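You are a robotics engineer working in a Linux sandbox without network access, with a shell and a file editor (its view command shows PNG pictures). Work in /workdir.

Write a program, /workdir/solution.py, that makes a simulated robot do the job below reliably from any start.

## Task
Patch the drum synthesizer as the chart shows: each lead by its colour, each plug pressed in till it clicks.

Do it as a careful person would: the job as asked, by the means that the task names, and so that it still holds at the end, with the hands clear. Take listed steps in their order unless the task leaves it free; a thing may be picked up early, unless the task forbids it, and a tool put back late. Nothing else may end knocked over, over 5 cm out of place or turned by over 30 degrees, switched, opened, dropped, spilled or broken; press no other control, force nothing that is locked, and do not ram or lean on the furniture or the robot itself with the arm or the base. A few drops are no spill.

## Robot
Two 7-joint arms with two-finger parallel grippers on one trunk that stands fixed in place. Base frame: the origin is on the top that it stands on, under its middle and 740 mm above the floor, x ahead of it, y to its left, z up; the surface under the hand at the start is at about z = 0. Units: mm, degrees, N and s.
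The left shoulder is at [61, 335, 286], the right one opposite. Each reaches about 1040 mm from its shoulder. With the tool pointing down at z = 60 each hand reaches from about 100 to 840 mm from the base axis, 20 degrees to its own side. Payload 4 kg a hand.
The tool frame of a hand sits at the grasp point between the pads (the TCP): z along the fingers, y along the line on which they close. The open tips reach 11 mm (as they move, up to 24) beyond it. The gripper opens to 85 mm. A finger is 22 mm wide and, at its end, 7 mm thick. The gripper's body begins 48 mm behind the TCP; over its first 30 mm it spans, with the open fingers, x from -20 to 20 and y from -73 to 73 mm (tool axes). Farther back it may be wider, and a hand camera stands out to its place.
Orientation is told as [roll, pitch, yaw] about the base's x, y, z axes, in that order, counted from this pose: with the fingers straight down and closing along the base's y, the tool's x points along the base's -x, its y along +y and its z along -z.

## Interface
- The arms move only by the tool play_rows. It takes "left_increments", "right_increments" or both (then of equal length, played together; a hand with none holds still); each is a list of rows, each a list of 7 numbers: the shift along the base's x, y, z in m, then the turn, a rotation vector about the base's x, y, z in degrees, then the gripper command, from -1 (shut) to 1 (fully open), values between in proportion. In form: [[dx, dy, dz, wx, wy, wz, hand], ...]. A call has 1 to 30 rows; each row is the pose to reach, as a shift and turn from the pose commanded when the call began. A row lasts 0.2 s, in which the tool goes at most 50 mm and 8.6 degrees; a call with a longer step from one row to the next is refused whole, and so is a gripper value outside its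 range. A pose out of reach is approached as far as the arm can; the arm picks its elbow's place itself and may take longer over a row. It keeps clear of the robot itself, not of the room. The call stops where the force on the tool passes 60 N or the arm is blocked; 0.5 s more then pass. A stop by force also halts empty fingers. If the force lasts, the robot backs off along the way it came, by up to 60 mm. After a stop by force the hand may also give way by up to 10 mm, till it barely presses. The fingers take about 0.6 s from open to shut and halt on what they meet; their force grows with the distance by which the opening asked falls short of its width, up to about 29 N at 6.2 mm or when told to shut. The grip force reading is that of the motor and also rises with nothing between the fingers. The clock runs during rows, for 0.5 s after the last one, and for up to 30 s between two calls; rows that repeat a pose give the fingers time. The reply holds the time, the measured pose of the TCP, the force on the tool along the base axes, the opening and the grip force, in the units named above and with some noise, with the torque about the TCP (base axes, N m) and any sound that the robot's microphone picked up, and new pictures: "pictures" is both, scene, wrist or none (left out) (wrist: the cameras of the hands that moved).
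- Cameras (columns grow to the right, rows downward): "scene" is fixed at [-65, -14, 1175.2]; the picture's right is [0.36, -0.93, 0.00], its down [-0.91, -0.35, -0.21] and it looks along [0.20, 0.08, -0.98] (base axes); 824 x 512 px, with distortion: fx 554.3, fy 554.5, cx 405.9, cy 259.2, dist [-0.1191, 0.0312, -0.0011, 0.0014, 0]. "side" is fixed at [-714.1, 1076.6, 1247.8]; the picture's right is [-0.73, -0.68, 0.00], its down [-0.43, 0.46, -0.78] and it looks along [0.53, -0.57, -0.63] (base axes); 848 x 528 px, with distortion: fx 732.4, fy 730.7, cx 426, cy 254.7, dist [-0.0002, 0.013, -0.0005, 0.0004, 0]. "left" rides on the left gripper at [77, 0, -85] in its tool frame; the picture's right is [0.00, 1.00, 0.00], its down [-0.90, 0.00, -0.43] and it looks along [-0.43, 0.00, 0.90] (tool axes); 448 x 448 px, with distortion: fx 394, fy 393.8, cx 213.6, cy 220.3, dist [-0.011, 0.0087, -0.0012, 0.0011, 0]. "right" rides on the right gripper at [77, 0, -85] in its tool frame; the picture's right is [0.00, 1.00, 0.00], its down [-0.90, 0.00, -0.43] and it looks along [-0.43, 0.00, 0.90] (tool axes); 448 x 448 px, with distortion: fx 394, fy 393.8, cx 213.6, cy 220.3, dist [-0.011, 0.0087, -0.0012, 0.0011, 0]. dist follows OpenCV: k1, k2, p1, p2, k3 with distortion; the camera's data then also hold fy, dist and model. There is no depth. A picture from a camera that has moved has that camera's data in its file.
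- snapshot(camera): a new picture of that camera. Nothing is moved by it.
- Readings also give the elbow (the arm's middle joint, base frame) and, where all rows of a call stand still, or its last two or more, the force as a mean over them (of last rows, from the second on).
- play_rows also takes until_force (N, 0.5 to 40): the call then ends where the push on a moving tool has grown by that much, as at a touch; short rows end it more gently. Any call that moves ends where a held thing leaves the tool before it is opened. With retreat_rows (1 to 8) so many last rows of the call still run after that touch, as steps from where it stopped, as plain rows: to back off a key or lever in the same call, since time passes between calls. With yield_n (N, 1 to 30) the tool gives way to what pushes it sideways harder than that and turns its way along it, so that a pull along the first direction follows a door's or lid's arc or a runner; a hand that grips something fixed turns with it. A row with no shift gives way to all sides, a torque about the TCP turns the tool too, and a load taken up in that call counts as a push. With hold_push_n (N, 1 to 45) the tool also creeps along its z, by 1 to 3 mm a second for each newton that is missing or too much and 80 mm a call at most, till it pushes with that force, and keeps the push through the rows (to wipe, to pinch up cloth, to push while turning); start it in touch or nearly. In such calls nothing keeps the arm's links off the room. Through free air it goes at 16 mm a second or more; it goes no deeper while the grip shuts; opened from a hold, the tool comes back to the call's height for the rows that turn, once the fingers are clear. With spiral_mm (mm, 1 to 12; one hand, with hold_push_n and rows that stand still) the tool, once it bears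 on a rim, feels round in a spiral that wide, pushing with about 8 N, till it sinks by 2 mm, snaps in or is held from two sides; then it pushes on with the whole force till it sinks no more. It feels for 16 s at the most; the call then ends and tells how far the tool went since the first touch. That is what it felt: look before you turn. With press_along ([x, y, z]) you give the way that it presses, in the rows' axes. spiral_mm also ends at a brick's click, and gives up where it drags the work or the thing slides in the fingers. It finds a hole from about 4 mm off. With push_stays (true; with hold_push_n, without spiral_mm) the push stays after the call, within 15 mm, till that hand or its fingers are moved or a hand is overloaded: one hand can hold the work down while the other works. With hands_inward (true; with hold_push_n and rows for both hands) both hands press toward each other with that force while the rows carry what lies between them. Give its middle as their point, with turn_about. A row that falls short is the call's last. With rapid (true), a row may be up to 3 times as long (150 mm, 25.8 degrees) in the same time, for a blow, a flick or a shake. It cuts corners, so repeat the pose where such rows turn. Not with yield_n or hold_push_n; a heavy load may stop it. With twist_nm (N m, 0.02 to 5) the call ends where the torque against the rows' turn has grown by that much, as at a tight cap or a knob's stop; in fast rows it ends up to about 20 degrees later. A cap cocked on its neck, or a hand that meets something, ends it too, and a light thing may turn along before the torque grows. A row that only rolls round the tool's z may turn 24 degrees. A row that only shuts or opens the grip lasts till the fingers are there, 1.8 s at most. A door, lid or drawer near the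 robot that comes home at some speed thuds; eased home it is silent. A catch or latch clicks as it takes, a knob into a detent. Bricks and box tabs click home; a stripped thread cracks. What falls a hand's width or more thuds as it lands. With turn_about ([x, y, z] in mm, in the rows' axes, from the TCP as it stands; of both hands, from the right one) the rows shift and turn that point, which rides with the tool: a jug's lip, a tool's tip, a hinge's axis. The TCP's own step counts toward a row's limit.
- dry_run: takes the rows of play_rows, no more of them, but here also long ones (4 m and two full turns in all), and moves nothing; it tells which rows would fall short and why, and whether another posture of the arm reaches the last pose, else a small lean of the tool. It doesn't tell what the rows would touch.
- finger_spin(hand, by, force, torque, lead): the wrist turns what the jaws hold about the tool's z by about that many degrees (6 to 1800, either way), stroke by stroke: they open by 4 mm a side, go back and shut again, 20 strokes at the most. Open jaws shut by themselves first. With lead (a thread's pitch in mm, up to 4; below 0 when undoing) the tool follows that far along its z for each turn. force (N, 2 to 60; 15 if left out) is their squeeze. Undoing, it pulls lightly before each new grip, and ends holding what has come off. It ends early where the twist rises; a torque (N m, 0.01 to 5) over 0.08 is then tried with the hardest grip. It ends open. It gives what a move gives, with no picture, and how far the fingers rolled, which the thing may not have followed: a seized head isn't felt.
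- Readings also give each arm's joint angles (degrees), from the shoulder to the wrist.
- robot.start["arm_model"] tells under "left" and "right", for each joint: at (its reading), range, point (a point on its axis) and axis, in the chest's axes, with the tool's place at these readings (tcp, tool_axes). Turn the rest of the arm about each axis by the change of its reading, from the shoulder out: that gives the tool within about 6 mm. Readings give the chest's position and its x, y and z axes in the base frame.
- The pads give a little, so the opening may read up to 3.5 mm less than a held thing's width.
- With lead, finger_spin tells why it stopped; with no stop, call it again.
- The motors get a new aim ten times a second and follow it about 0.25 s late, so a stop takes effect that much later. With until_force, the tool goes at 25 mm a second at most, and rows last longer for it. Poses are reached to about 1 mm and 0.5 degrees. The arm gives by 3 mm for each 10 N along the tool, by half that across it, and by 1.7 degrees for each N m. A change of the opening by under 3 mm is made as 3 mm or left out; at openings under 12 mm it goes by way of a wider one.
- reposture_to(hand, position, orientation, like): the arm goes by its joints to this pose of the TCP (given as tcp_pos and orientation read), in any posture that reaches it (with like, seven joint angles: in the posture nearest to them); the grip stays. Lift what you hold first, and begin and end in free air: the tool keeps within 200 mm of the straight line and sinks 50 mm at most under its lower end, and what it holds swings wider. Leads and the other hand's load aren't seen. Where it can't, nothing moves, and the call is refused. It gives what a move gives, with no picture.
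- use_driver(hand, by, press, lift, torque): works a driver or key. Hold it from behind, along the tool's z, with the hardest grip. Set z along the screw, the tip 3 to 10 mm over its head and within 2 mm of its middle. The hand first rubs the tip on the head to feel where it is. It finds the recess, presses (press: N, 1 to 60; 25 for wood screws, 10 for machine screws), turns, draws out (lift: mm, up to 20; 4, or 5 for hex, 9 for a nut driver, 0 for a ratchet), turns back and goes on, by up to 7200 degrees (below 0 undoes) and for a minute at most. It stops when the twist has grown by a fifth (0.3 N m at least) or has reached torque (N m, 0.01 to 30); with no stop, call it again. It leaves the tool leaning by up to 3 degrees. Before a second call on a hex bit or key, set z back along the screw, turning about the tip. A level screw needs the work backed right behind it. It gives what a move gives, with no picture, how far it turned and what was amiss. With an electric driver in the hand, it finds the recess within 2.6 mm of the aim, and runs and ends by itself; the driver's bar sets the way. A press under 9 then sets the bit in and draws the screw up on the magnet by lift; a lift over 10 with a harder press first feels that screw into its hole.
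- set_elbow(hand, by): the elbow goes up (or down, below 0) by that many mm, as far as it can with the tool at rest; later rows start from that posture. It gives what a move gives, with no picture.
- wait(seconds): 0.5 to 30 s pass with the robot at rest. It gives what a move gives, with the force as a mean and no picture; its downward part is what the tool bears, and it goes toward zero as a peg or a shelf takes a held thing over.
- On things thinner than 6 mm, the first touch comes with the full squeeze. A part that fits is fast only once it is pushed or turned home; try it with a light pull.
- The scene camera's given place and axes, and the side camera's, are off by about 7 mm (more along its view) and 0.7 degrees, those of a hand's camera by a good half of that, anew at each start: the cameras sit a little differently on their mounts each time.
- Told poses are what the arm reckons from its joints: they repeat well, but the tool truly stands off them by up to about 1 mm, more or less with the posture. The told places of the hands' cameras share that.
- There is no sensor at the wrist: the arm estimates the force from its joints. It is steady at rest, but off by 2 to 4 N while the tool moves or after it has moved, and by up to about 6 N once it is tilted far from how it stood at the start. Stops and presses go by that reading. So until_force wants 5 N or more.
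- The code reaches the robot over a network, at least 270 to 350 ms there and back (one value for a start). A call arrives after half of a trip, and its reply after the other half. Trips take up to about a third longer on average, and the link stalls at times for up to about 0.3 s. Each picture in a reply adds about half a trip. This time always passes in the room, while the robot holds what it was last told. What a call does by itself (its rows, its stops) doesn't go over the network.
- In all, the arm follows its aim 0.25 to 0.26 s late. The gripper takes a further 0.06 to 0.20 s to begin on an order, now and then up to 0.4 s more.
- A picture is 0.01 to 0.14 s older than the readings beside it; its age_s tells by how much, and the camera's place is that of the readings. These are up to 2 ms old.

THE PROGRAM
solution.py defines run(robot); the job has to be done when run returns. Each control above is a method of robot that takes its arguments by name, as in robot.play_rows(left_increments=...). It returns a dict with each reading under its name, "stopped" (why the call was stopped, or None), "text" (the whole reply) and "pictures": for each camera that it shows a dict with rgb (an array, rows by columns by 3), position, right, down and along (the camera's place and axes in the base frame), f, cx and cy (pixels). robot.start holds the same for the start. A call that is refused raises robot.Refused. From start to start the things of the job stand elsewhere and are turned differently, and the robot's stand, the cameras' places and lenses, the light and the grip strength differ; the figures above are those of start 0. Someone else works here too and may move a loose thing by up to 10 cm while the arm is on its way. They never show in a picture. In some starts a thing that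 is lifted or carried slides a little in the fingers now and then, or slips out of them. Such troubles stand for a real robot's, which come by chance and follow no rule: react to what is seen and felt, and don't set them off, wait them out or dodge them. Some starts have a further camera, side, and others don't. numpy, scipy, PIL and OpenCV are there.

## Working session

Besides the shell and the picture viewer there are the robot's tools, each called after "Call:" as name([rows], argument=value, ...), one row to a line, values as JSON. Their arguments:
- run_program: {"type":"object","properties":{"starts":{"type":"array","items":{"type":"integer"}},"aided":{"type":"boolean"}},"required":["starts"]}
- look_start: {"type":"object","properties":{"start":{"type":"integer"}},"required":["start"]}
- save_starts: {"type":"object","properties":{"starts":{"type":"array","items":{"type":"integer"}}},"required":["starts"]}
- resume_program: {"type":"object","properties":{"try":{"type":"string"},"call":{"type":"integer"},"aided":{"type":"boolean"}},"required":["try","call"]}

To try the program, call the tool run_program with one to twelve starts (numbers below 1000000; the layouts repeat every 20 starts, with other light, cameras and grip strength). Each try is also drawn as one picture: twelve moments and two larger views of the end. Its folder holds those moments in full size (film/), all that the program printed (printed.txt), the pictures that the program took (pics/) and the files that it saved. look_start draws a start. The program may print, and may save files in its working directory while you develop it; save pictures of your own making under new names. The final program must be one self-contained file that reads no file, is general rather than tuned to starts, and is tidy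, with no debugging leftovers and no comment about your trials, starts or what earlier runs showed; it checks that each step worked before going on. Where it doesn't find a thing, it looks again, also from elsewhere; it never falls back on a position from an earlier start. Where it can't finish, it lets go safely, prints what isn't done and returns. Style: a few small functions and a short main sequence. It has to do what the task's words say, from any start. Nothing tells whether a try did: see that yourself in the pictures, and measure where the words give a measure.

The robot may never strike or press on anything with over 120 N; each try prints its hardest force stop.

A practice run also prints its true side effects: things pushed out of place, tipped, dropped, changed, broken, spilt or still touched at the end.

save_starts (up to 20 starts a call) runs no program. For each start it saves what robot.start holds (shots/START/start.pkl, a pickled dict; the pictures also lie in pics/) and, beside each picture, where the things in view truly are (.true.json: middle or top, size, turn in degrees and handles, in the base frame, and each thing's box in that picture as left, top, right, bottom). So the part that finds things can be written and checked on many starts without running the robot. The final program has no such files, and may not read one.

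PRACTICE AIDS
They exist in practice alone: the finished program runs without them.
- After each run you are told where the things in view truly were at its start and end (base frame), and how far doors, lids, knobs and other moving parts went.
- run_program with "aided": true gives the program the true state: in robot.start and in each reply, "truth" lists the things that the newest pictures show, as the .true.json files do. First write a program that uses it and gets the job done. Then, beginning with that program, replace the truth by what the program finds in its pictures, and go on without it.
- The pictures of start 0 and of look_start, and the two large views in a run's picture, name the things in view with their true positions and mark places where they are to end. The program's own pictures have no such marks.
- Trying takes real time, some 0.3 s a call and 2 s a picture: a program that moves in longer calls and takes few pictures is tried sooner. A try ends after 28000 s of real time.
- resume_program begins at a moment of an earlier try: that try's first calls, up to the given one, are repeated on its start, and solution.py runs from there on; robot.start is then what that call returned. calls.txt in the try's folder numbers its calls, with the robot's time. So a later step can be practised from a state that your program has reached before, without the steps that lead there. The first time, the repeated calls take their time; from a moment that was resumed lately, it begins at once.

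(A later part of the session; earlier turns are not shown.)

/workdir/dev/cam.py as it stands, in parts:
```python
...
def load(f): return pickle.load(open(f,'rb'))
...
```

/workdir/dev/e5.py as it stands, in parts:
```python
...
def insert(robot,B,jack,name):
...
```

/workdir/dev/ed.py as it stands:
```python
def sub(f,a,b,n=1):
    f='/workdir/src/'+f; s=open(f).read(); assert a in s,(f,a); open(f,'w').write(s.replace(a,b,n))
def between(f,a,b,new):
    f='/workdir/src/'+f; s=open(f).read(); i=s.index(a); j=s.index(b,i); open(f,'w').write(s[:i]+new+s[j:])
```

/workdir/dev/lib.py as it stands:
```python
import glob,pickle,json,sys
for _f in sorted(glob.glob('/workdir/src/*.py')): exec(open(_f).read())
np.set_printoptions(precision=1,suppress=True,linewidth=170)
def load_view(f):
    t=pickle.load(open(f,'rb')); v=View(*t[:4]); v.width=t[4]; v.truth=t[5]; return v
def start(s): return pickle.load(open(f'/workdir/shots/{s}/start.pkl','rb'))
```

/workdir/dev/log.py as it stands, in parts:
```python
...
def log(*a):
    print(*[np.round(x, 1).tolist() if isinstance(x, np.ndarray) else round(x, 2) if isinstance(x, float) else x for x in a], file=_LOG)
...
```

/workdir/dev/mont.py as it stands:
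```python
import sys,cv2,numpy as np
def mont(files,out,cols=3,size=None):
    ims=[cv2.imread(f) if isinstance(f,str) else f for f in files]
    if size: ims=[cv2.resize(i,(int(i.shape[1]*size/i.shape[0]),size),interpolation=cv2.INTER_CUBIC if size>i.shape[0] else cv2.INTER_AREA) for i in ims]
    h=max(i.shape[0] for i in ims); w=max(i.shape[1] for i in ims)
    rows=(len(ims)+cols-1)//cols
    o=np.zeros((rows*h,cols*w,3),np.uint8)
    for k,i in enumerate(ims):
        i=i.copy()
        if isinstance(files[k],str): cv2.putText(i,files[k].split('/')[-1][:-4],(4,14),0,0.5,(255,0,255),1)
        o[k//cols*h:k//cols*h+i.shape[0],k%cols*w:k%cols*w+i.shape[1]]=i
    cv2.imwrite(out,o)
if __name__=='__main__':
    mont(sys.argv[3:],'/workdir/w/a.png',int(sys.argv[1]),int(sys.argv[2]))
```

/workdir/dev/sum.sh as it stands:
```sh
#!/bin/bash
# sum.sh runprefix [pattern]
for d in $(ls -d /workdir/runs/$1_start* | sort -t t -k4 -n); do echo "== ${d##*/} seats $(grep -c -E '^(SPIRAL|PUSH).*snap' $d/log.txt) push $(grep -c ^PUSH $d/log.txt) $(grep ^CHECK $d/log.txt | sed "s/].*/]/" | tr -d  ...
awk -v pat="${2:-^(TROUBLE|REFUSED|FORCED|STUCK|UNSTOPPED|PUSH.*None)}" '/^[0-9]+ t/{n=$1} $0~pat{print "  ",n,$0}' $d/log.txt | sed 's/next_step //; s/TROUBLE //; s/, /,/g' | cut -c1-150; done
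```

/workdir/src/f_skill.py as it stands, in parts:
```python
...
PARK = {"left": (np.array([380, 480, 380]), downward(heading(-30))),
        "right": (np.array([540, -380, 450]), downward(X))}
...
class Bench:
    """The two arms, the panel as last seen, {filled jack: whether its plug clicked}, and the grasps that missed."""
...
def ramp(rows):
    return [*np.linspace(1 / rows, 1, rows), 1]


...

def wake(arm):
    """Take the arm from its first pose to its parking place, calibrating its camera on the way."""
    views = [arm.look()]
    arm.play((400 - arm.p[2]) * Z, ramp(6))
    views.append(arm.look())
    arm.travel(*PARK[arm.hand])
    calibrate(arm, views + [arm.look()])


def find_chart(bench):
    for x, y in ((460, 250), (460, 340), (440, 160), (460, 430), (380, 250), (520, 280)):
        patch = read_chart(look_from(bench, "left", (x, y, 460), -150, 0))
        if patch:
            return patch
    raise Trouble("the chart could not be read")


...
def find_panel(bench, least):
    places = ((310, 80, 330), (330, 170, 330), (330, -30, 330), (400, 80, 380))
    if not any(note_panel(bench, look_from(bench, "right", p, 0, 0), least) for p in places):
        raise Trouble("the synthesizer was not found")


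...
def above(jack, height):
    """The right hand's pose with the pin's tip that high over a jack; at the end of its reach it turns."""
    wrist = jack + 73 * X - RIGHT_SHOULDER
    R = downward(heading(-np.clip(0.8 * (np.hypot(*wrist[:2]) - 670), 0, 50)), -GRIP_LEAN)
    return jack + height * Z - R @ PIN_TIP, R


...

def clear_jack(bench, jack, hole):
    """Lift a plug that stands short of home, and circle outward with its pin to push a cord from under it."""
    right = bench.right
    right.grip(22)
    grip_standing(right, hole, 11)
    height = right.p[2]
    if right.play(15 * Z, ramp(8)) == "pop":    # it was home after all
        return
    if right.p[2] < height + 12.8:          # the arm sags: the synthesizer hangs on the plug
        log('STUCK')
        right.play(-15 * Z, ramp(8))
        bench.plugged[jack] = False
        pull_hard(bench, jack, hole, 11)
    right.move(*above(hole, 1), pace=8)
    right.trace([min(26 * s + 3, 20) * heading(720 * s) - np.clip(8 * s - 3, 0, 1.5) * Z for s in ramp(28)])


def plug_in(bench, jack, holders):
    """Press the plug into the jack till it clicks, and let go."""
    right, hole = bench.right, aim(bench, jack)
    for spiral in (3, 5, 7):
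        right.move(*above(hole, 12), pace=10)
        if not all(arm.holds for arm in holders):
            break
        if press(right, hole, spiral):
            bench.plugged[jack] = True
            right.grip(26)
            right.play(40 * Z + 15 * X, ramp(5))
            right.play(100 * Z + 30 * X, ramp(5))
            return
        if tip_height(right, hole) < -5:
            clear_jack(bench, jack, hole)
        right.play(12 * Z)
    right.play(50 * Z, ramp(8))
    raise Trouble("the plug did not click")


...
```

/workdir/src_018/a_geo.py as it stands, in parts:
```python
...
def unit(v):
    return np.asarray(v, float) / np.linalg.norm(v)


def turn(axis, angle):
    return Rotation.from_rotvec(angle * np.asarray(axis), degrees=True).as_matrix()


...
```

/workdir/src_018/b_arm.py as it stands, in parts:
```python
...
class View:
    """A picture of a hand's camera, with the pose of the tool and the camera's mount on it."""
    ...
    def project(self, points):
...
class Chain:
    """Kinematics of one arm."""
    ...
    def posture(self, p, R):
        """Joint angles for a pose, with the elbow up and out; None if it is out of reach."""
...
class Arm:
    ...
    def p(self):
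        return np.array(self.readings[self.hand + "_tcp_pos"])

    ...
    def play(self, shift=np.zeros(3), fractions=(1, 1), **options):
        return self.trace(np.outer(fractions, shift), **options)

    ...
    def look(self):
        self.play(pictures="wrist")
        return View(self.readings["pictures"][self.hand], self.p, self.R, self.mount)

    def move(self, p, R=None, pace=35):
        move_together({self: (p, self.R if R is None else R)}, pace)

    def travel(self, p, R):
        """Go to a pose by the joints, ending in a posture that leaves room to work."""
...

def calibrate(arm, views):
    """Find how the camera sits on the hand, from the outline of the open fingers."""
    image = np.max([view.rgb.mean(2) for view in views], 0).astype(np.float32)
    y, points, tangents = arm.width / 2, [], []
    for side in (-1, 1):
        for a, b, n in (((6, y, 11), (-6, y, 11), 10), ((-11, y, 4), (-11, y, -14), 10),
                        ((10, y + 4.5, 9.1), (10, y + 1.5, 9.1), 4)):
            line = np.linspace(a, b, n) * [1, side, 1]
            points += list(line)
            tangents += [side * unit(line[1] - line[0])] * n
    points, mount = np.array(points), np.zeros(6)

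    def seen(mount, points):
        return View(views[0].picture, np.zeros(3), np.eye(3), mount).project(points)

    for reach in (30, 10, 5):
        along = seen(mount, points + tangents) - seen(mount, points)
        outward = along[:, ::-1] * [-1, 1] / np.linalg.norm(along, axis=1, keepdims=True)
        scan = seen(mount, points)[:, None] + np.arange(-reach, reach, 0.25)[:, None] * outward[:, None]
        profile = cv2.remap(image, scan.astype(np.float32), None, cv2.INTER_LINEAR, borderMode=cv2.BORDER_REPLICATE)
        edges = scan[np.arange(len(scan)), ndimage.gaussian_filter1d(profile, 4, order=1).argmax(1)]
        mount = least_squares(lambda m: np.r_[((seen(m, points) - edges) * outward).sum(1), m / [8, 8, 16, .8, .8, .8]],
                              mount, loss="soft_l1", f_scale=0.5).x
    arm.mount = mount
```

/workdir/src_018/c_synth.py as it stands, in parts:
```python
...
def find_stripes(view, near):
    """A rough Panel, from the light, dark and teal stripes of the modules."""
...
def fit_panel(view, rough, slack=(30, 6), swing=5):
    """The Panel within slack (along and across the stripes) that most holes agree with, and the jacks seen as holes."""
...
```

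```bash
cd /workdir; dev/sum.sh 019; cut -c1-140 runs/019_start113/log.txt | tail -14; python3 dev/mont.py 2 600 $(ls runs/019_start113/v*.png | tail -4)
```

```text
== 019_start101 seats 10 push 0 CHECK[4,11]  All leads are patched.
== 019_start105 seats 10 push 2 CHECK[4,11]  All leads are patched.
   94 UNSTOPPED
== 019_start107 seats 10 push 0 CHECK[1,4,11]  All leads are patched.
== 019_start113 seats 0 push 0  No lead is patched: the synthesizer was not found
== 019_start115 seats 10 push 5 CHECK[4,11]  All leads are patched.
   282 UNSTOPPED
   368 UNSTOPPED
== 019_start116 seats 10 push 0 CHECK[4,11]  All leads are patched.
== 019_start117 seats 10 push 1 CHECK[4,11]  All leads are patched.
== 019_start118 seats 10 push 0 CHECK[4]  All leads are patched.
   408 orange the left hand missed the hanging pin
== 019_start119 seats 10 push 1 CHECK[4,11]  All leads are patched.
   259 UNSTOPPED
== 019_start120 seats 10 push 5 CHECK[4,11]  All leads are patched.
   443 PUSH [0.1,0.1,-14.5] None
   454 PUSH [-0.5,-0.2,-13.7] None
   465 PUSH [0.4,-0.1,-16.5] None
   473 orange the plug did not click
   484 PUSH [0.1,-0.5,-15.2] None
== 019_start122 seats 10 push 0 CHECK[4,11]  All leads are patched.
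== 019_start130 seats 10 push 1 CHECK[4,11]  All leads are patched.
8 t17 wake/_logged_look/look r p[477.5, -259.7, 400.1] F[0, 1, -1] w85.0 q[-31, 30, -75, 70, 29, 100, 144]
9 t26 wake/travel r p[540.3, -379.8, 449.8] F[-1, 2, 1] w85.0 q[-23, 30, -41, 46, 20, 110, -6]
10 t27 wake/_logged_look/look r p[540.2, -379.9, 449.9] F[-1, 2, 1] w85.0 q[-23, 30, -41, 46, 20, 110, -6]
11 t32 find_chart/look_from/travel l p[460.1, 250.0, 460.1] F[2, 1, -2] w85.0 q[-27, 27, -74, 60, 28, 109, 115]
12 t33 look_from/_logged_look/look l p[459.9, 250.2, 460.2] F[2, 2, -2] w85.0 q[-27, 27, -74, 60, 28, 109, 115]
13 t38 look_from/park/travel l p[379.5, 480.2, 379.8] F[0, 0, 0] w85.0 q[-73, 11, -58, 86, 9, 88, 46]
14 t42 <genexpr>/look_from/travel r p[309.7, 80.3, 329.8] F[2, 1, 0] w85.0 q[34, 29, -44, 71, 20, 87, -75]
15 t44 look_from/_logged_look/look r p[310.0, 80.2, 329.6] F[2, 1, 0] w85.0 q[34, 29, -44, 71, 20, 87, -75]
16 t46 <genexpr>/look_from/travel r p[330.3, 170.4, 330.2] F[1, 0, 2] w85.0 q[50, 40, -29, 48, 18, 95, -72]
17 t47 look_from/_logged_look/look r p[330.3, 170.0, 330.3] F[1, 0, 2] w85.0 q[50, 40, -29, 49, 18, 95, -72]
18 t51 <genexpr>/look_from/travel r p[329.8, -30.1, 330.1] F[0, 3, 0] w85.0 q[8, 21, -57, 86, 18, 82, -66]
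19 t52 look_from/_logged_look/look r p[329.9, -29.8, 329.9] F[0, 4, 0] w85.0 q[8, 21, -57, 86, 18, 82, -66]
20 t55 <genexpr>/look_from/travel r p[399.9, 80.6, 380.3] F[0, 0, 0] w85.0 q[35, 36, -37, 49, 21, 101, -62]
21 t56 look_from/_logged_look/look r p[399.8, 80.3, 380.5] F[0, 0, 0] w85.0 q[35, 36, -37, 49, 21, 100, -62]
```

View /workdir/w/a.png

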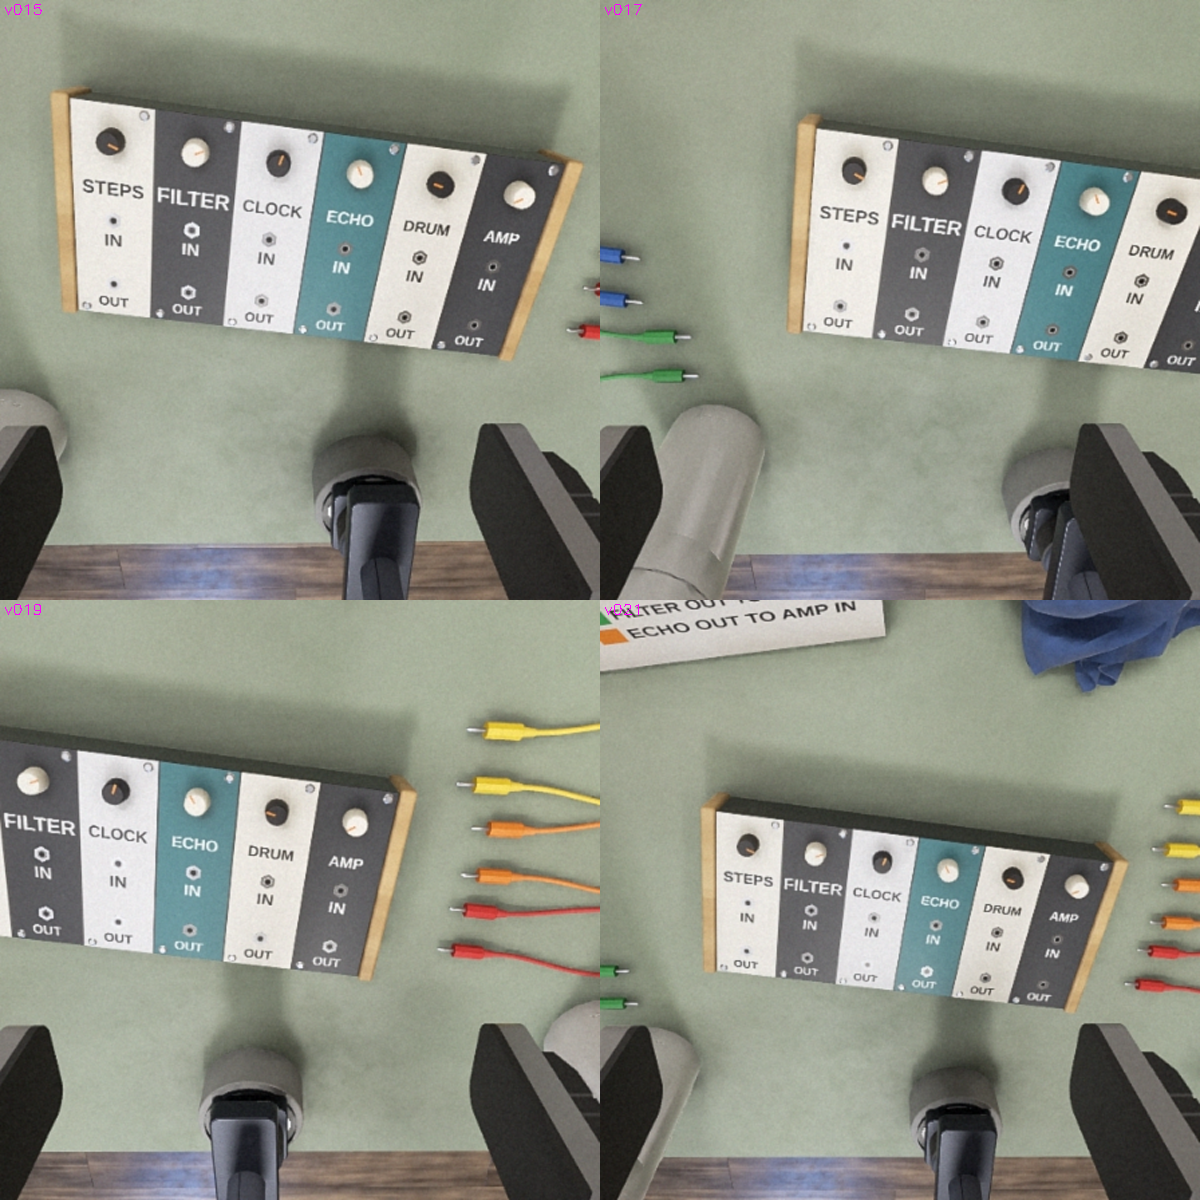

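```bash
cd /workdir && cat > dev/t113.py <<'E'
exec(open('/workdir/dev/lib.py').read())
d='/workdir/runs/019_start113/'
for n in (15,17,19,21):
    f=d+'v%03d.pkl'%n; t=pickle.load(open(f,'rb')); print('mount',t[3])
    for m in (t[3],np.zeros(6)):
        v=View(*t[:3],m); r=find_stripes(v,v.tcp-70*X); p,s=fit_panel(v,r); print(n,r.centre,r.yaw,p.centre,round(p.yaw,1),len(s))
ms=[]
for g in sorted(glob.glob('/workdir/runs/01[4-9]_start*')):
    try: 
        a=pickle.load(open(g+'/v012.pkl','rb'))[3]; b=pickle.load(open(g+'/v015.pkl','rb'))[3]; ms+=[a,b]
        if max(np.abs(np.r_[a,b]/([7,7,10,1.2,1.2,1.2]*2)))>1: print(g[-14:],a,b)
    except Exception as e: pass
print(np.std(ms,0),np.mean(ms,0),len(ms))
E
python3 dev/t113.py; python3 dev/mont.py 3 448 runs/019_start113/v006.png runs/019_start113/v008.png runs/019_start113/v010.png
```

```text
mount [-10.7 -13.3  12.   -8.    5.   -4.5]
15 [200.   40.2  50. ] 0 [188.2  39.5  50. ] 0.0 1
15 [236.   64.2  50. ] -6 [230.3  64.6  50. ] -7.3 6
mount [-10.7 -13.3  12.   -8.    5.   -4.5]
17 [200.3  30.   50. ] 2 [193.9  28.7  50. ] 2.0 1
17 [236.3  62.   50. ] -6 [230.6  63.5  50. ] -7.4 6
mount [-10.7 -13.3  12.   -8.    5.   -4.5]
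19 [183.9  46.2  50. ] -4 [176.2  47.5  50. ] -3.1 3
19 [239.9  70.2  50. ] -8 [230.6  71.5  50. ] -7.8 4
mount [-10.7 -13.3  12.   -8.    5.   -4.5]
21 [181.8  24.3  50. ] 2 [172.3  28.5  50. ] 2.0 1
21 [237.8  64.3  50. ] -6 [227.2  65.1  50. ] -7.3 6
/017_start1312 [ 0.2 -0.7 12.5  0.2 -0.   0.1] [-0.2  0.3  4.3  0.2  0.3 -0.1]
ns/018_start45 [ 0.2  3.4 11.1  0.3 -0.   0. ] [-0.7 -1.   0.7  0.1  0.1 -0. ]
s/019_start113 [-1.2 -0.7 -4.9  0.3 -0.1 -0.3] [-10.7 -13.3  12.   -8.    5.   -4.5]
s/019_start116 [ 1.3 -1.   1.9  0.2  0.1 -0.3] [ 2.8 -3.6 11.8 -0.2  0.1  0.4]
s/019_start120 [-0.  -0.4 13.3  0.2  0.5  0. ] [-2.  -0.9 -6.8  0.3  0.1  0.1]
[2.4 2.7 5.1 0.9 0.6 0.5] [-0.1  0.5  0.4 -0.   0.1 -0. ] 86
```

View /workdir/w/a.png

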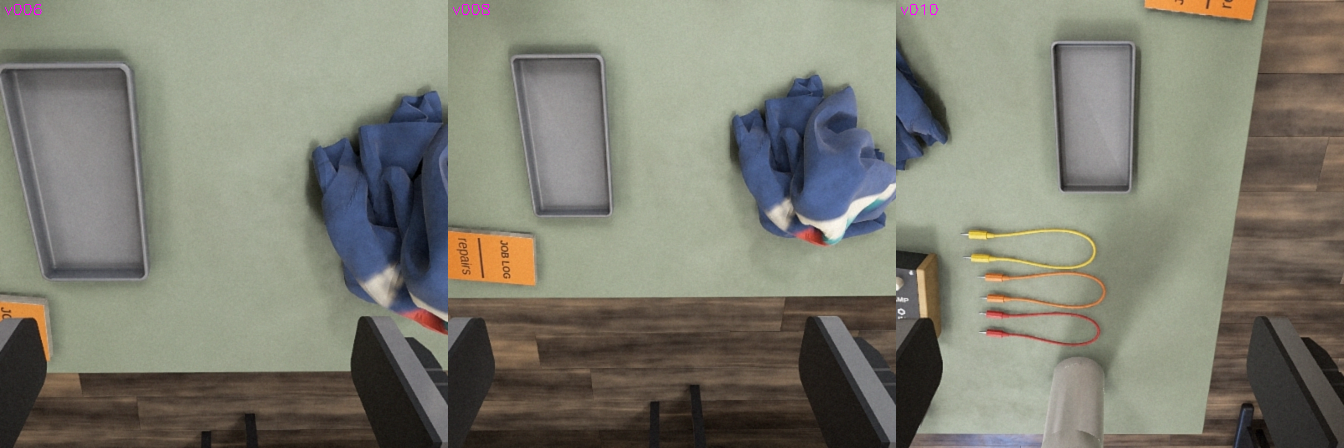

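```bash
cd /workdir && cat > dev/evalcal.py <<'E'
exec(open('/workdir/dev/lib.py').read())
import os,time
class A: pass
def finger_outline(width):
    y, points, tangents = width / 2, [], []
    for side in (-1, 1):
        for a, b, n in (((6, y, 11), (-6, y, 11), 10), ((-11, y, 4), (-11, y, -14), 10),
                        ((10, y + 4.5, 9.1), (10, y + 1.5, 9.1), 4)):
            line = np.linspace(a, b, n) * [1, side, 1]
            points += list(line)
            tangents += [side * unit(line[1] - line[0])] * n
    return np.array(points), np.array(tangents)

def calibrate2(arm, views):
    image = np.max([view.rgb.mean(2) for view in views], 0).astype(np.float32)
    points, tangents = finger_outline(arm.width)

    def seen(mount, points=points):
        return View(views[0].picture, np.zeros(3), np.eye(3), mount).project(points)

    def sample(pixels):
        return cv2.remap(image, pixels.astype(np.float32), None, cv2.INTER_LINEAR, borderMode=cv2.BORDER_REPLICATE)

    along = seen(np.zeros(6), points + tangents) - seen(np.zeros(6))
    outward = along[:, ::-1] * [-1, 1] / np.linalg.norm(along, axis=1, keepdims=True)
    mounts = np.array([[*shift, 0, 0, 0] for shift in product(range(-9, 10), range(-9, 10), range(-16, 17, 2))])
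    outlines = np.array([seen(mount) for mount in mounts])
    mount = mounts[np.clip(sample(outlines + 3 * outward) - sample(outlines - 3 * outward), -40, 40).sum(1).argmax()]
    for reach in (7, 5):
        scan = seen(mount)[:, None] + np.arange(-reach, reach, 0.25)[:, None] * outward[:, None]
        edges = scan[np.arange(len(scan)), ndimage.gaussian_filter1d(sample(scan), 4, order=1).argmax(1)]
        fit = least_squares(lambda m: np.r_[((seen(m) - edges) * outward).sum(1), m / [8, 8, 16, .8, .8, .8]],
                            mount, loss="soft_l1", f_scale=0.5)
        mount = fit.x
    arm.mount = mount
    return (np.abs(fit.fun[:len(points)]) < 0.8).mean()
if __name__=='__main__':
  out=[]
  for g in sorted(glob.glob('/workdir/runs/01[4-9]_start*')):
    for ns,k in (((1,3,5),12),((6,8,10),15)):
        if not os.path.exists(g+'/v%03d.pkl'%k) or not os.path.exists(g+'/v001.pkl'): continue
        vs=[load_view(g+'/v%03d.pkl'%n) for n in ns]; a=A(); a.width=vs[-1].width
        old=pickle.load(open(g+'/v%03d.pkl'%k,'rb'))[3]; t=time.time(); q=calibrate2(a,vs); t=time.time()-t
        d=a.mount-old; out.append(q)
        if q<0.9 or np.abs(d/[.3,.3,.6,.1,.1,.1]).max()>1: print(g[-14:],k,round(q,2),a.mount,d,round(t,1))
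  print(len(out),np.percentile(out,[0,5,25,50])*100)
E
python3 dev/evalcal.py
```

```text
ns/014_start14 12 0.85 [-1.  -1.   0.9  0.1 -0.2 -0.4] [-0. -0.  0. -0.  0. -0.] 0.3
/017_start1002 15 0.98 [ 3.8  5.6 -8.8 -0.1 -0.1 -0.3] [ 1.3 -0.6  0.2 -0.4 -0.5  0.3] 0.3
/017_start5006 15 0.98 [-0.4 -1.2  0.8  0.4 -0.1 -0.4] [ 0.   0.2 -0.1  0.1 -0.   0. ] 0.3
/017_start6007 15 0.96 [ 0.6 -2.4 -3.8  0.1  0.1 -0.4] [ 0.3 -0.   0.  -0.  -0.1  0. ] 0.3
uns/017_start8 12 0.94 [ 1.2  3.  -1.9  0.   0.1  0.2] [ 0.5  0.3 -0.1  0.2 -0.2  0.1] 0.3
ns/018_start42 12 0.9 [ 1.3 -3.5  5.9  0.2  0.1  0.2] [-0.2 -0.1  0.  -0.1  0.1 -0. ] 0.3
ns/018_start45 15 0.9 [-1.1 -0.8  0.6  0.2  0.2 -0.1] [-0.4  0.2 -0.   0.1  0.1 -0.1] 0.3
ns/018_start46 12 0.92 [-1.7  2.5 -0.3  0.1 -0.1  0.3] [-0.   0.3 -0.1  0.1  0.  -0. ] 0.3
ns/018_start46 15 0.9 [ 3.8 -2.   7.8 -0.4  0.3 -0.1] [ 0.1 -0.1  0.  -0.  -0.1  0. ] 0.3
s/019_start113 15 0.77 [ 2.4 -4.3 12.5  0.3  0.9 -0. ] [13.1  9.   0.5  8.3 -4.1  4.5] 0.3
s/019_start115 15 0.94 [ 4.3  2.6 14.1 -0.2 -0.1 -0.1] [ 0.3  0.8  5.2 -0.2  0.7  0. ] 0.3
s/019_start116 15 0.9 [ 2.8 -3.6 11.8 -0.2  0.   0.4] [ 0. -0. -0.  0. -0.  0.] 0.3
s/019_start117 12 1.0 [-3.3  4.8 -3.3  0.1 -0.3  0.1] [ 0.3 -0.   0.  -0.  -0.1  0. ] 0.3
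s/019_start118 12 0.94 [-1.3  2.6  4.1  0.4 -0.   0.1] [ 0.3  0.2 -0.1  0.2 -0.1  0.1] 0.3
86 [77.1 89.6 93.8 95.8]
```

```bash
cd /workdir && python3 - <<'E'
import sys; sys.path.insert(0,'dev')
from ed import *
s=open('src/b_arm.py').read(); i=s.index('def calibrate(')
open('src/b_arm.py','w').write(s[:i]+'''def finger_outline(width):
    """Points on edges of the open fingers that the camera sees against the room, and those edges' directions."""
    y, points, tangents = width / 2, [], []
    for side in (-1, 1):
        for a, b, n in (((6, y, 11), (-6, y, 11), 10), ((-11, y, 4), (-11, y, -14), 10),
                        ((10, y + 4.5, 9.1), (10, y + 1.5, 9.1), 4)):
            line = np.linspace(a, b, n) * [1, side, 1]
            points += list(line)
            tangents += [side * unit(line[1] - line[0])] * n
    return np.array(points), np.array(tangents)


def calibrate(arm, views):
    """Find how the camera sits on the hand from the fingers' outline; tells the share of it that fits."""
    image = np.max([view.rgb.mean(2) for view in views], 0).astype(np.float32)
    points, tangents = finger_outline(arm.width)

    def seen(mount, points=points):
        return View(views[0].picture, np.zeros(3), np.eye(3), mount).project(points)

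    def brightness(pixels):
        return cv2.remap(image, pixels.astype(np.float32), None, cv2.INTER_LINEAR, borderMode=cv2.BORDER_REPLICATE)

    along = seen(np.zeros(6), points + tangents) - seen(np.zeros(6))
    outward = along[:, ::-1] * [-1, 1] / np.linalg.norm(along, axis=1, keepdims=True)
    mounts = np.array([[*shift, 0, 0, 0] for shift in product(range(-11, 12), range(-11, 12), range(-18, 19, 2))])
    outlines = np.array([seen(mount) for mount in mounts])
    steps = brightness(outlines + 3 * outward) - brightness(outlines - 3 * outward)
    arm.mount = mounts[np.clip(steps, -40, 40).sum(1).argmax()]
    for reach in (7, 5):
        scan = seen(arm.mount)[:, None] + np.arange(-reach, reach, 0.25)[:, None] * outward[:, None]
        edges = scan[np.arange(len(scan)), ndimage.gaussian_filter1d(brightness(scan), 4, order=1).argmax(1)]
        fit = least_squares(lambda m: np.r_[((seen(m) - edges) * outward).sum(1), m / [8, 8, 16, .8, .8, .8]],
                            arm.mount, loss="soft_l1", f_scale=0.5)
        arm.mount = fit.x
    log('CAL', arm.hand, len(views), (np.abs(fit.fun[:len(points)]) < 0.8).mean(), arm.mount)
    return (np.abs(fit.fun[:len(points)]) < 0.8).mean()
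''')
between('f_skill.py','def wake','def find_chart','''def wake(arm):
    """Take the arm to its parking place, and calibrate its camera with the light table behind the fingers."""
    p, R = PARK[arm.hand]
    views = [arm.look()]
    arm.play((400 - arm.p[2]) * Z, ramp(6))
    views.append(arm.look())
    for side, lean in ((0, 25), (0, 0), (25, 15), (-25, 15)):
        arm.travel(p, turn(Z, side) @ R @ turn(Y, lean))
        views.append(arm.look())
        if len(views) > 3 and calibrate(arm, views) > 0.85:
            return


''')
E
cat > dev/short.py <<'E'

def run(robot):
    bench = Bench(robot)
    wake(bench.left); wake(bench.right)
    patch = find_chart(bench)
    find_panel(bench, 5)
    view = bench.right.look()
    panel, seen = fit_panel(view, bench.panel)
    t = [x for x in bench.right.readings.get('truth', []) if 'synth' in str(x)]
    log('FOUND', len(seen), panel.centre, panel.yaw, t)
    print(patch, len(seen))
E
dev/build.sh dev/short.py; python3 - <<'E'
exec(open('/workdir/dev/lib.py').read())
for s in (0,5,13):
  for h in ('left','right'):
    c=Chain(start(s),h); p,R=PARK[h]
    print(h,[c.posture(p.astype(float),turn(Z,a)@R@turn(Y,l)) for a,l in ((0, 25), (0, 0), (25, 15), (-25, 15))])
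E
awk '/^[0-9]+ t/{n=$1} (n>=438 && n<=497)' runs/019_start120/log.txt | sed 's/ q\[[^]]*\]//g; s/attempt\///; s/next_step\///; s/plug_in\///; s/stopped in.*/STOP/' | grep -E 'SPIRAL|PUSH|TROU|AIM|clear_jack r|look' | cut -c1-110
```

```text
left [array([-107.7,   -0.7,  -59.4,   98.8,  -25.7,   77.4,   83.1]), array([-72.3,  11. , -57.3,  86.1,   9.2,  87.9,  45.2]), array([-75.4,  -3.4, -38.5,  97.6, -12.5,  74.1,  44. ]), array([-89.2,  11.3, -61.5,  88.6,  -5. ,  84.2,  83.7])]
right [array([-58.3,  12.6, -64. ,  78.6,  13.1,  70.8,  -4.1]), array([-24.2,  30.4, -43. ,  45.7,  21.5, 109.7,  -7. ]), array([-46.1,  22.8, -58.3,  63.8,  14.8,  88.8,  19. ]), array([-36.1,  20.2, -53.9,  65.4,  25.6,  89.9, -36.6])]
left [array([-107.7,   -0.7,  -59.4,   98.8,  -25.7,   77.4,   83. ]), array([-72.3,  11. , -57.3,  86.1,   9.3,  87.9,  45.2]), array([-75.4,  -3.4, -38.5,  97.5, -12.5,  74.2,  44. ]), array([-89.1,  11.3, -61.5,  88.6,  -5. ,  84.2,  83.7])]
right [array([-58.3,  12.6, -64. ,  78.5,  13.2,  70.8,  -4.2]), array([-24.2,  30.4, -43. ,  45.6,  21.5, 109.8,  -7. ]), array([-46. ,  22.8, -58.3,  63.7,  14.8,  88.9,  19. ]), array([-36. ,  20.2, -53.9,  65.4,  25.6,  89.9, -36.6])]
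left [array([-107.5,   -0.6,  -59.3,   98.7,  -25.6,   77.4,   82.9]), array([-72.2,  11.1, -57.3,  86. ,   9.3,  87.9,  45.1]), array([-75.3,  -3.4, -38.6,  97.5, -12.5,  74.2,  43.9]), array([-89. ,  11.4, -61.5,  88.5,  -5. ,  84.2,  83.6])]
right [array([-58.3,  12.6, -64. ,  78.5,  13.2,  70.8,  -4.2]), array([-24.2,  30.4, -43. ,  45.6,  21.5, 109.8,  -7. ]), array([-46. ,  22.8, -58.2,  63.7,  14.8,  88.9,  19. ]), array([-36.1,  20.2, -53.9,  65.4,  25.6,  89.9, -36.6])]
438 t919 aim/_logged_look/look r p[193.0, 10.5, 139.8] F[-1, 0, 2] w11.5
AIM 7 [0, 0, 0] 1 [-1.8, 1.2, 0.0]
SPIRAL [-0.1, 0.0, -11.1] None
PUSH [0.1, 0.1, -14.5] None
447 t939 clear_jack r p[191.0, 13.0, 96.9] F[0, 0, 0] w11.5
449 t947 clear_jack r p[211.3, 11.5, 93.9] F[-2, -1, 2] w11.5
SPIRAL [-0.5, -0.4, -13.5] None
PUSH [-0.5, -0.2, -13.7] None
458 t967 clear_jack r p[191.2, 12.8, 97.2] F[-1, 0, 1] w11.5
460 t975 clear_jack r p[210.9, 11.6, 93.8] F[-2, -1, 2] w11.5
SPIRAL [0.4, -0.0, -12.8] None
PUSH [0.4, -0.1, -16.5] None
469 t995 clear_jack r p[190.9, 12.2, 96.9] F[0, 0, 2] w12.0
471 t1003 clear_jack r p[211.1, 12.7, 93.8] F[0, -1, 1] w12.0
TROUBLE next_step orange the plug did not click
476 t1010 carry_second/_logged_look/look r p[267.0, -37.0, 219.6] F[-1, 0, 1] w12.0
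479 t1014 aim/_logged_look/look r p[191.2, 12.3, 139.8] F[0, -1, 2] w12.0
AIM 7 [0, 0, 0] 2 [-0.9, 0.1, 0.0]
SPIRAL [0.1, -0.6, -13.2] None
PUSH [0.1, -0.5, -15.2] None
488 t1045 clear_jack r p[190.5, 12.2, 96.6] F[0, 0, 3] w11.5
490 t1052 clear_jack r p[210.8, 12.5, 94.4] F[-2, 0, 3] w11.5
SPIRAL [-0.2, -0.5, -12.7] None
PUSH [-0.2, -0.4, -15.2] snap
```

```bash
cd /workdir && python3 dev/mont.py 3 520 runs/019_start120/v438.png runs/019_start120/v479.png $(ls runs/019_start120/v*.png | tail -1)
```

```text
(no output)
```

View /workdir/w/a.png

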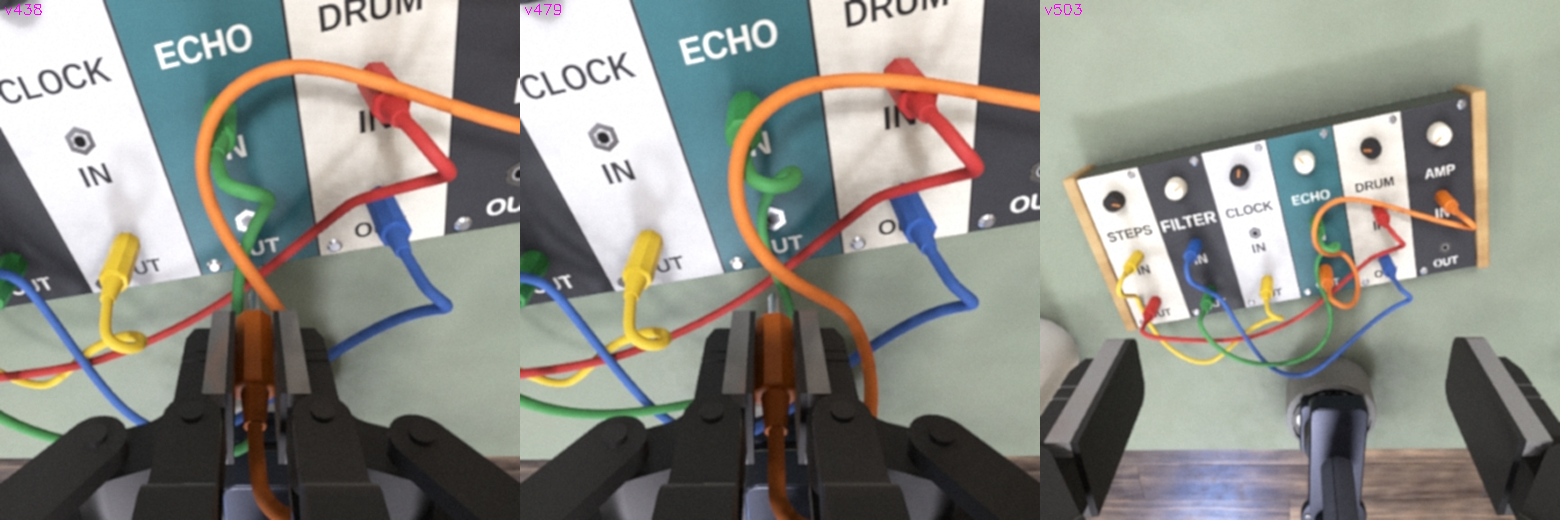

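```bash
cd /workdir && python3 - <<'E'
import sys; sys.path.insert(0,'dev')
from ed import *
sub('f_skill.py','''    for spiral in (3, 5, 7):
        right.move(*above(hole, 12), pace=10)
''','''    right.move(*above(hole, 12), pace=10)
    for spiral in (3, 5, 7):
''')
sub('f_skill.py','''            clear_jack(bench, jack, hole)
        right.play(12 * Z)
''','''            clear_jack(bench, jack, hole)
        else:
            right.play(12 * Z)
''')
sub('f_skill.py','''* Z for s in ramp(28)])
''','''* Z for s in ramp(28)])
    right.play(5 * Z)
''')
E
cat >> dev/short.py <<'E'
E
dev/build.sh dev/short.py; echo ok
```

```text
ok
```

Call:
run_program(starts=[113,115,1002,133,153,173], aided=true)

```text
start 113: the program ran to its end; ended at 54 s after 20 calls; force stops 0; side effects: none; picture: runs/020_start113/film.png
truly, at the start (base frame, mm): yellow patch lead middle [323.0, -292.0, 3.0]; yellow patch plug middle [309.0, -188.0, 6.0], turned 5.0 degrees; yellow patch plug middle [349.0, -190.0, 6.0], turned -1.0 degrees; red patch lead middle [170.0, -296.0, 3.0]; red patch plug middle [162.0, -191.0, 6.0], turned 1.0 degrees; red patch plug middle [202.0, -196.0, 6.0], turned -5.0 degrees; blue patch lead middle [252.0, 492.0, 3.0]; blue patch plug middle [257.0, 388.0, 6.0], turned 179.0 degrees; blue patch plug middle [218.0, 393.0, 6.0], turned 174.0 degrees; green patch lead middle [161.0, 461.0, 3.0]; green patch plug middle [181.0, 358.0, 6.0], turned -173.0 degrees; green patch plug middle [141.0, 358.0, 6.0], turned -178.0 degrees; orange patch lead middle [248.0, -306.0, 3.0]; orange patch plug middle [234.0, -202.0, 6.0], turned 5.0 degrees; orange patch plug middle [274.0, -204.0, 6.0], turned -1.0 degrees; grey brush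 tray middle [515.0, -365.0, 11.0], turned -90.0 degrees
truly, at the end (base frame, mm): yellow patch lead middle [323.0, -292.0, 3.0]; yellow patch plug middle [309.0, -188.0, 6.0], turned 5.0 degrees; yellow patch plug middle [349.0, -190.0, 6.0], turned -1.0 degrees; red patch lead middle [170.0, -296.0, 3.0]; red patch plug middle [162.0, -191.0, 6.0], turned 1.0 degrees; red patch plug middle [202.0, -196.0, 6.0], turned -5.0 degrees; blue patch lead middle [252.0, 492.0, 3.0]; blue patch plug middle [257.0, 388.0, 6.0], turned 179.0 degrees; blue patch plug middle [218.0, 393.0, 6.0], turned 174.0 degrees; green patch lead middle [161.0, 461.0, 3.0]; green patch plug middle [181.0, 358.0, 6.0], turned -173.0 degrees; green patch plug middle [141.0, 358.0, 6.0], turned -178.0 degrees; orange patch lead middle [248.0, -306.0, 3.0]; orange patch plug middle [234.0, -202.0, 6.0], turned 5.0 degrees; orange patch plug middle [274.0, -204.0, 6.0], turned -1.0 degrees; drum synthesizer middle [263.0, 59.0, 32.0], turned -98.0 degrees
{'yellow': [0, 5], 'red': [1, 8], 'blue': [2, 9], 'green': [3, 6], 'orange': [7, 10]} 12

start 115: the program ran to its end; ended at 55 s after 20 calls; force stops 0; side effects: none; picture: runs/020_start115/film.png
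truly, at the start (base frame, mm): yellow patch lead middle [323.0, -310.0, 3.0]; yellow patch plug middle [303.0, -207.0, 6.0], turned 9.0 degrees; yellow patch plug middle [343.0, -207.0, 6.0], turned 2.0 degrees; red patch lead middle [187.0, -319.0, 3.0]; red patch plug middle [165.0, -216.0, 6.0], turned 9.0 degrees; red patch plug middle [205.0, -216.0, 6.0], turned 3.0 degrees; blue patch lead middle [209.0, 466.0, 3.0]; blue patch plug middle [258.0, 373.0, 6.0], turned -158.0 degrees; blue patch plug middle [220.0, 361.0, 6.0], turned -161.0 degrees; green patch lead middle [167.0, 461.0, 3.0]; green patch plug middle [181.0, 356.0, 6.0], turned 178.0 degrees; green patch plug middle [141.0, 360.0, 6.0], turned 177.0 degrees; orange patch lead middle [255.0, -310.0, 3.0]; orange patch plug middle [235.0, -207.0, 6.0], turned 8.0 degrees; orange patch plug middle [275.0, -207.0, 6.0], turned 2.0 degrees; patch chart middle [551.0, 272.0, 133.0], turned -94.0 degrees
truly, at the end (base frame, mm): yellow patch lead middle [323.0, -310.0, 3.0]; yellow patch plug middle [303.0, -207.0, 6.0], turned 9.0 degrees; yellow patch plug middle [343.0, -207.0, 6.0], turned 2.0 degrees; red patch lead middle [187.0, -319.0, 3.0]; red patch plug middle [165.0, -216.0, 6.0], turned 9.0 degrees; red patch plug middle [205.0, -216.0, 6.0], turned 3.0 degrees; blue patch lead middle [209.0, 466.0, 3.0]; blue patch plug middle [258.0, 373.0, 6.0], turned -158.0 degrees; blue patch plug middle [220.0, 361.0, 6.0], turned -161.0 degrees; green patch lead middle [167.0, 461.0, 3.0]; green patch plug middle [181.0, 356.0, 6.0], turned 178.0 degrees; green patch plug middle [141.0, 360.0, 6.0], turned 177.0 degrees; orange patch lead middle [255.0, -310.0, 3.0]; orange patch plug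 middle [235.0, -207.0, 6.0], turned 8.0 degrees; orange patch plug middle [275.0, -207.0, 6.0], turned 2.0 degrees; drum synthesizer middle [247.0, 52.0, 32.0], turned -92.0 degrees
{'yellow': [0, 5], 'red': [1, 8], 'blue': [2, 9], 'green': [3, 6], 'orange': [7, 10]} 12

start 1002: the program ran to its end; ended at 64 s after 20 calls; force stops 0; side effects: none; picture: runs/020_start1002/film.png
truly, at the start (base frame, mm): yellow patch lead middle [333.0, -207.0, 3.0]; yellow patch plug middle [309.0, -104.0, 6.0], turned 3.0 degrees; yellow patch plug middle [349.0, -104.0, 6.0], turned 2.0 degrees; red patch lead middle [171.0, -209.0, 3.0]; red patch plug middle [162.0, -105.0, 6.0], turned 2.0 degrees; red patch plug middle [202.0, -109.0, 6.0], turned -4.0 degrees; blue patch lead middle [226.0, 561.0, 3.0]; blue patch plug middle [261.0, 462.0, 6.0], turned -164.0 degrees; blue patch plug middle [221.0, 456.0, 6.0], turned -169.0 degrees; green patch lead middle [155.0, 542.0, 3.0]; green patch plug middle [184.0, 442.0, 6.0], turned -167.0 degrees; green patch plug middle [145.0, 438.0, 6.0], turned -172.0 degrees; orange patch lead middle [268.0, -199.0, 3.0]; orange patch plug middle [237.0, -100.0, 6.0], turned 27.0 degrees; orange patch plug middle [276.0, -93.0, 6.0], turned 12.0 degrees; patch chart middle [506.0, 399.0, 133.0], turned -95.0 degrees
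truly, at the end (base frame, mm): yellow patch lead middle [333.0, -207.0, 3.0]; yellow patch plug middle [309.0, -104.0, 6.0], turned 3.0 degrees; yellow patch plug middle [349.0, -104.0, 6.0], turned 2.0 degrees; red patch lead middle [171.0, -209.0, 3.0]; red patch plug middle [162.0, -105.0, 6.0], turned 2.0 degrees; red patch plug middle [202.0, -109.0, 6.0], turned -4.0 degrees; blue patch lead middle [226.0, 561.0, 3.0]; blue patch plug middle [261.0, 462.0, 6.0], turned -164.0 degrees; blue patch plug middle [221.0, 456.0, 6.0], turned -169.0 degrees; green patch lead middle [155.0, 542.0, 3.0]; orange patch lead middle [268.0, -199.0, 3.0]; orange patch plug middle [237.0, -100.0, 6.0], turned 27.0 degrees; orange patch plug middle [276.0, -93.0, 6.0], turned 12.0 degrees; drum synthesizer middle [233.0, 163.0, 32.0], turned -98.0 degrees; patch chart middle [506.0, 399.0, 133.0], turned -95.0 degrees; blue band t-shirt middle [555.0, 31.0, 35.0], its own corners (two of the hem, then the upper outer ends) [[560.0, 111.0, 2.0], [578.0, 36.0, 1.0], [457.0, 14.0, 1.0], [628.0, 91.0, 3.0]], the middle of its top edge [502.0, -61.0, 2.0], 17% lying open
{'yellow': [0, 5], 'red': [1, 8], 'blue': [2, 9], 'green': [3, 6], 'orange': [7, 10]} 10

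start 133: the program ran to its end; ended at 53 s after 20 calls; force stops 0; side effects: none; picture: runs/020_start133/film.png
truly, at the start (base frame, mm): yellow patch lead middle [323.0, -292.0, 3.0]; yellow patch plug middle [309.0, -188.0, 6.0], turned 5.0 degrees; yellow patch plug middle [349.0, -190.0, 6.0], turned -1.0 degrees; red patch lead middle [170.0, -296.0, 3.0]; red patch plug middle [162.0, -191.0, 6.0], turned 1.0 degrees; red patch plug middle [202.0, -196.0, 6.0], turned -5.0 degrees; blue patch lead middle [252.0, 492.0, 3.0]; blue patch plug middle [257.0, 388.0, 6.0], turned 179.0 degrees; blue patch plug middle [218.0, 393.0, 6.0], turned 174.0 degrees; green patch lead middle [161.0, 461.0, 3.0]; green patch plug middle [181.0, 358.0, 6.0], turned -173.0 degrees; green patch plug middle [141.0, 358.0, 6.0], turned -178.0 degrees; orange patch lead middle [248.0, -306.0, 3.0]; orange patch plug middle [234.0, -202.0, 6.0], turned 5.0 degrees; orange patch plug middle [274.0, -204.0, 6.0], turned -1.0 degrees; blue band t-shirt middle [555.0, -69.0, 35.0], its own corners (two of the hem, then the upper outer ends) [[560.0, 11.0, 2.0], [578.0, -64.0, 1.0], [457.0, -86.0, 1.0], [628.0, -9.0, 3.0]], the middle of its top edge [502.0, -161.0, 2.0], 17% lying open
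truly, at the end (base frame, mm): yellow patch lead middle [323.0, -292.0, 3.0]; yellow patch plug middle [309.0, -188.0, 6.0], turned 5.0 degrees; yellow patch plug middle [349.0, -190.0, 6.0], turned -1.0 degrees; red patch lead middle [170.0, -296.0, 3.0]; red patch plug middle [162.0, -191.0, 6.0], turned 1.0 degrees; red patch plug middle [202.0, -196.0, 6.0], turned -5.0 degrees; blue patch lead middle [252.0, 492.0, 3.0]; blue patch plug middle [257.0, 388.0, 6.0], turned 179.0 degrees; blue patch plug middle [218.0, 393.0, 6.0], turned 174.0 degrees; green patch lead middle [161.0, 461.0, 3.0]; green patch plug middle [181.0, 358.0, 6.0], turned -173.0 degrees; green patch plug middle [141.0, 358.0, 6.0], turned -178.0 degrees; orange patch lead middle [248.0, -306.0, 3.0]; orange patch plug middle [234.0, -202.0, 6.0], turned 5.0 degrees; orange patch plug middle [274.0, -204.0, 6.0], turned -1.0 degrees; drum synthesizer middle [263.0, 59.0, 32.0], turned -98.0 degrees
{'yellow': [0, 5], 'red': [1, 8], 'blue': [2, 9], 'green': [3, 6], 'orange': [7, 10]} 12

start 153: the program ran to its end; ended at 54 s after 20 calls; force stops 0; side effects: none; picture: runs/020_start153/film.png
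truly, at the start (base frame, mm): yellow patch lead middle [323.0, -291.0, 3.0]; yellow patch plug middle [309.0, -187.0, 6.0], turned 5.0 degrees; yellow patch plug middle [349.0, -190.0, 6.0], turned -1.0 degrees; red patch lead middle [170.0, -296.0, 3.0]; red patch plug middle [162.0, -191.0, 6.0], turned 1.0 degrees; red patch plug middle [202.0, -196.0, 6.0], turned -5.0 degrees; blue patch lead middle [252.0, 492.0, 3.0]; blue patch plug middle [257.0, 388.0, 6.0], turned 179.0 degrees; blue patch plug middle [218.0, 394.0, 6.0], turned 174.0 degrees; green patch lead middle [161.0, 461.0, 3.0]; green patch plug middle [181.0, 359.0, 6.0], turned -173.0 degrees; green patch plug middle [141.0, 359.0, 6.0], turned -178.0 degrees; orange patch lead middle [248.0, -306.0, 3.0]; orange patch plug middle [234.0, -202.0, 6.0], turned 5.0 degrees; orange patch plug middle [274.0, -204.0, 6.0], turned -1.0 degrees; patch chart middle [556.0, 295.0, 133.0], turned -84.0 degrees
truly, at the end (base frame, mm): yellow patch lead middle [323.0, -291.0, 3.0]; yellow patch plug middle [309.0, -187.0, 6.0], turned 5.0 degrees; yellow patch plug middle [349.0, -190.0, 6.0], turned -1.0 degrees; red patch lead middle [170.0, -296.0, 3.0]; red patch plug middle [162.0, -191.0, 6.0], turned 1.0 degrees; red patch plug middle [202.0, -196.0, 6.0], turned -5.0 degrees; blue patch lead middle [252.0, 492.0, 3.0]; blue patch plug middle [257.0, 388.0, 6.0], turned 179.0 degrees; blue patch plug middle [218.0, 394.0, 6.0], turned 174.0 degrees; green patch lead middle [161.0, 461.0, 3.0]; green patch plug middle [181.0, 359.0, 6.0], turned -173.0 degrees; green patch plug middle [141.0, 359.0, 6.0], turned -178.0 degrees; orange patch lead middle [248.0, -306.0, 3.0]; orange patch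 plug middle [234.0, -202.0, 6.0], turned 5.0 degrees; orange patch plug middle [274.0, -204.0, 6.0], turned -1.0 degrees; drum synthesizer middle [263.0, 59.0, 32.0], turned -98.0 degrees
{'yellow': [0, 5], 'red': [1, 8], 'blue': [2, 9], 'green': [3, 6], 'orange': [7, 10]} 12

start 173: the program ran to its end; ended at 55 s after 20 calls; force stops 0; side effects: none; picture: runs/020_start173/film.png
truly, at the start (base frame, mm): yellow patch lead middle [323.0, -292.0, 3.0]; yellow patch plug middle [309.0, -188.0, 6.0], turned 5.0 degrees; yellow patch plug middle [349.0, -190.0, 6.0], turned -1.0 degrees; red patch lead middle [170.0, -296.0, 3.0]; red patch plug middle [162.0, -191.0, 6.0], turned 1.0 degrees; red patch plug middle [202.0, -196.0, 6.0], turned -5.0 degrees; blue patch lead middle [252.0, 492.0, 3.0]; blue patch plug middle [257.0, 388.0, 6.0], turned 179.0 degrees; blue patch plug middle [218.0, 393.0, 6.0], turned 174.0 degrees; green patch lead middle [161.0, 461.0, 3.0]; green patch plug middle [181.0, 358.0, 6.0], turned -173.0 degrees; green patch plug middle [141.0, 358.0, 6.0], turned -178.0 degrees; orange patch lead middle [248.0, -306.0, 3.0]; orange patch plug middle [234.0, -202.0, 6.0], turned 5.0 degrees; orange patch plug middle [274.0, -204.0, 6.0], turned -1.0 degrees; drum synthesizer middle [263.0, 59.0, 32.0], turned -98.0 degrees
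truly, at the end (base frame, mm): yellow patch lead middle [323.0, -292.0, 3.0]; yellow patch plug middle [309.0, -188.0, 6.0], turned 5.0 degrees; yellow patch plug middle [349.0, -190.0, 6.0], turned -1.0 degrees; red patch lead middle [170.0, -296.0, 3.0]; red patch plug middle [162.0, -191.0, 6.0], turned 1.0 degrees; red patch plug middle [202.0, -196.0, 6.0], turned -5.0 degrees; blue patch lead middle [252.0, 492.0, 3.0]; blue patch plug middle [257.0, 388.0, 6.0], turned 179.0 degrees; blue patch plug middle [218.0, 393.0, 6.0], turned 174.0 degrees; green patch lead middle [161.0, 461.0, 3.0]; green patch plug middle [181.0, 358.0, 6.0], turned -173.0 degrees; green patch plug middle [141.0, 358.0, 6.0], turned -178.0 degrees; orange patch lead middle [248.0, -306.0, 3.0]; orange patch plug middle [234.0, -202.0, 6.0], turned 5.0 degrees; orange patch plug middle [274.0, -204.0, 6.0], turned -1.0 degrees; drum synthesizer middle [263.0, 59.0, 32.0], turned -98.0 degrees
{'yellow': [0, 5], 'red': [1, 8], 'blue': [2, 9], 'green': [3, 6], 'orange': [7, 10]} 12
```

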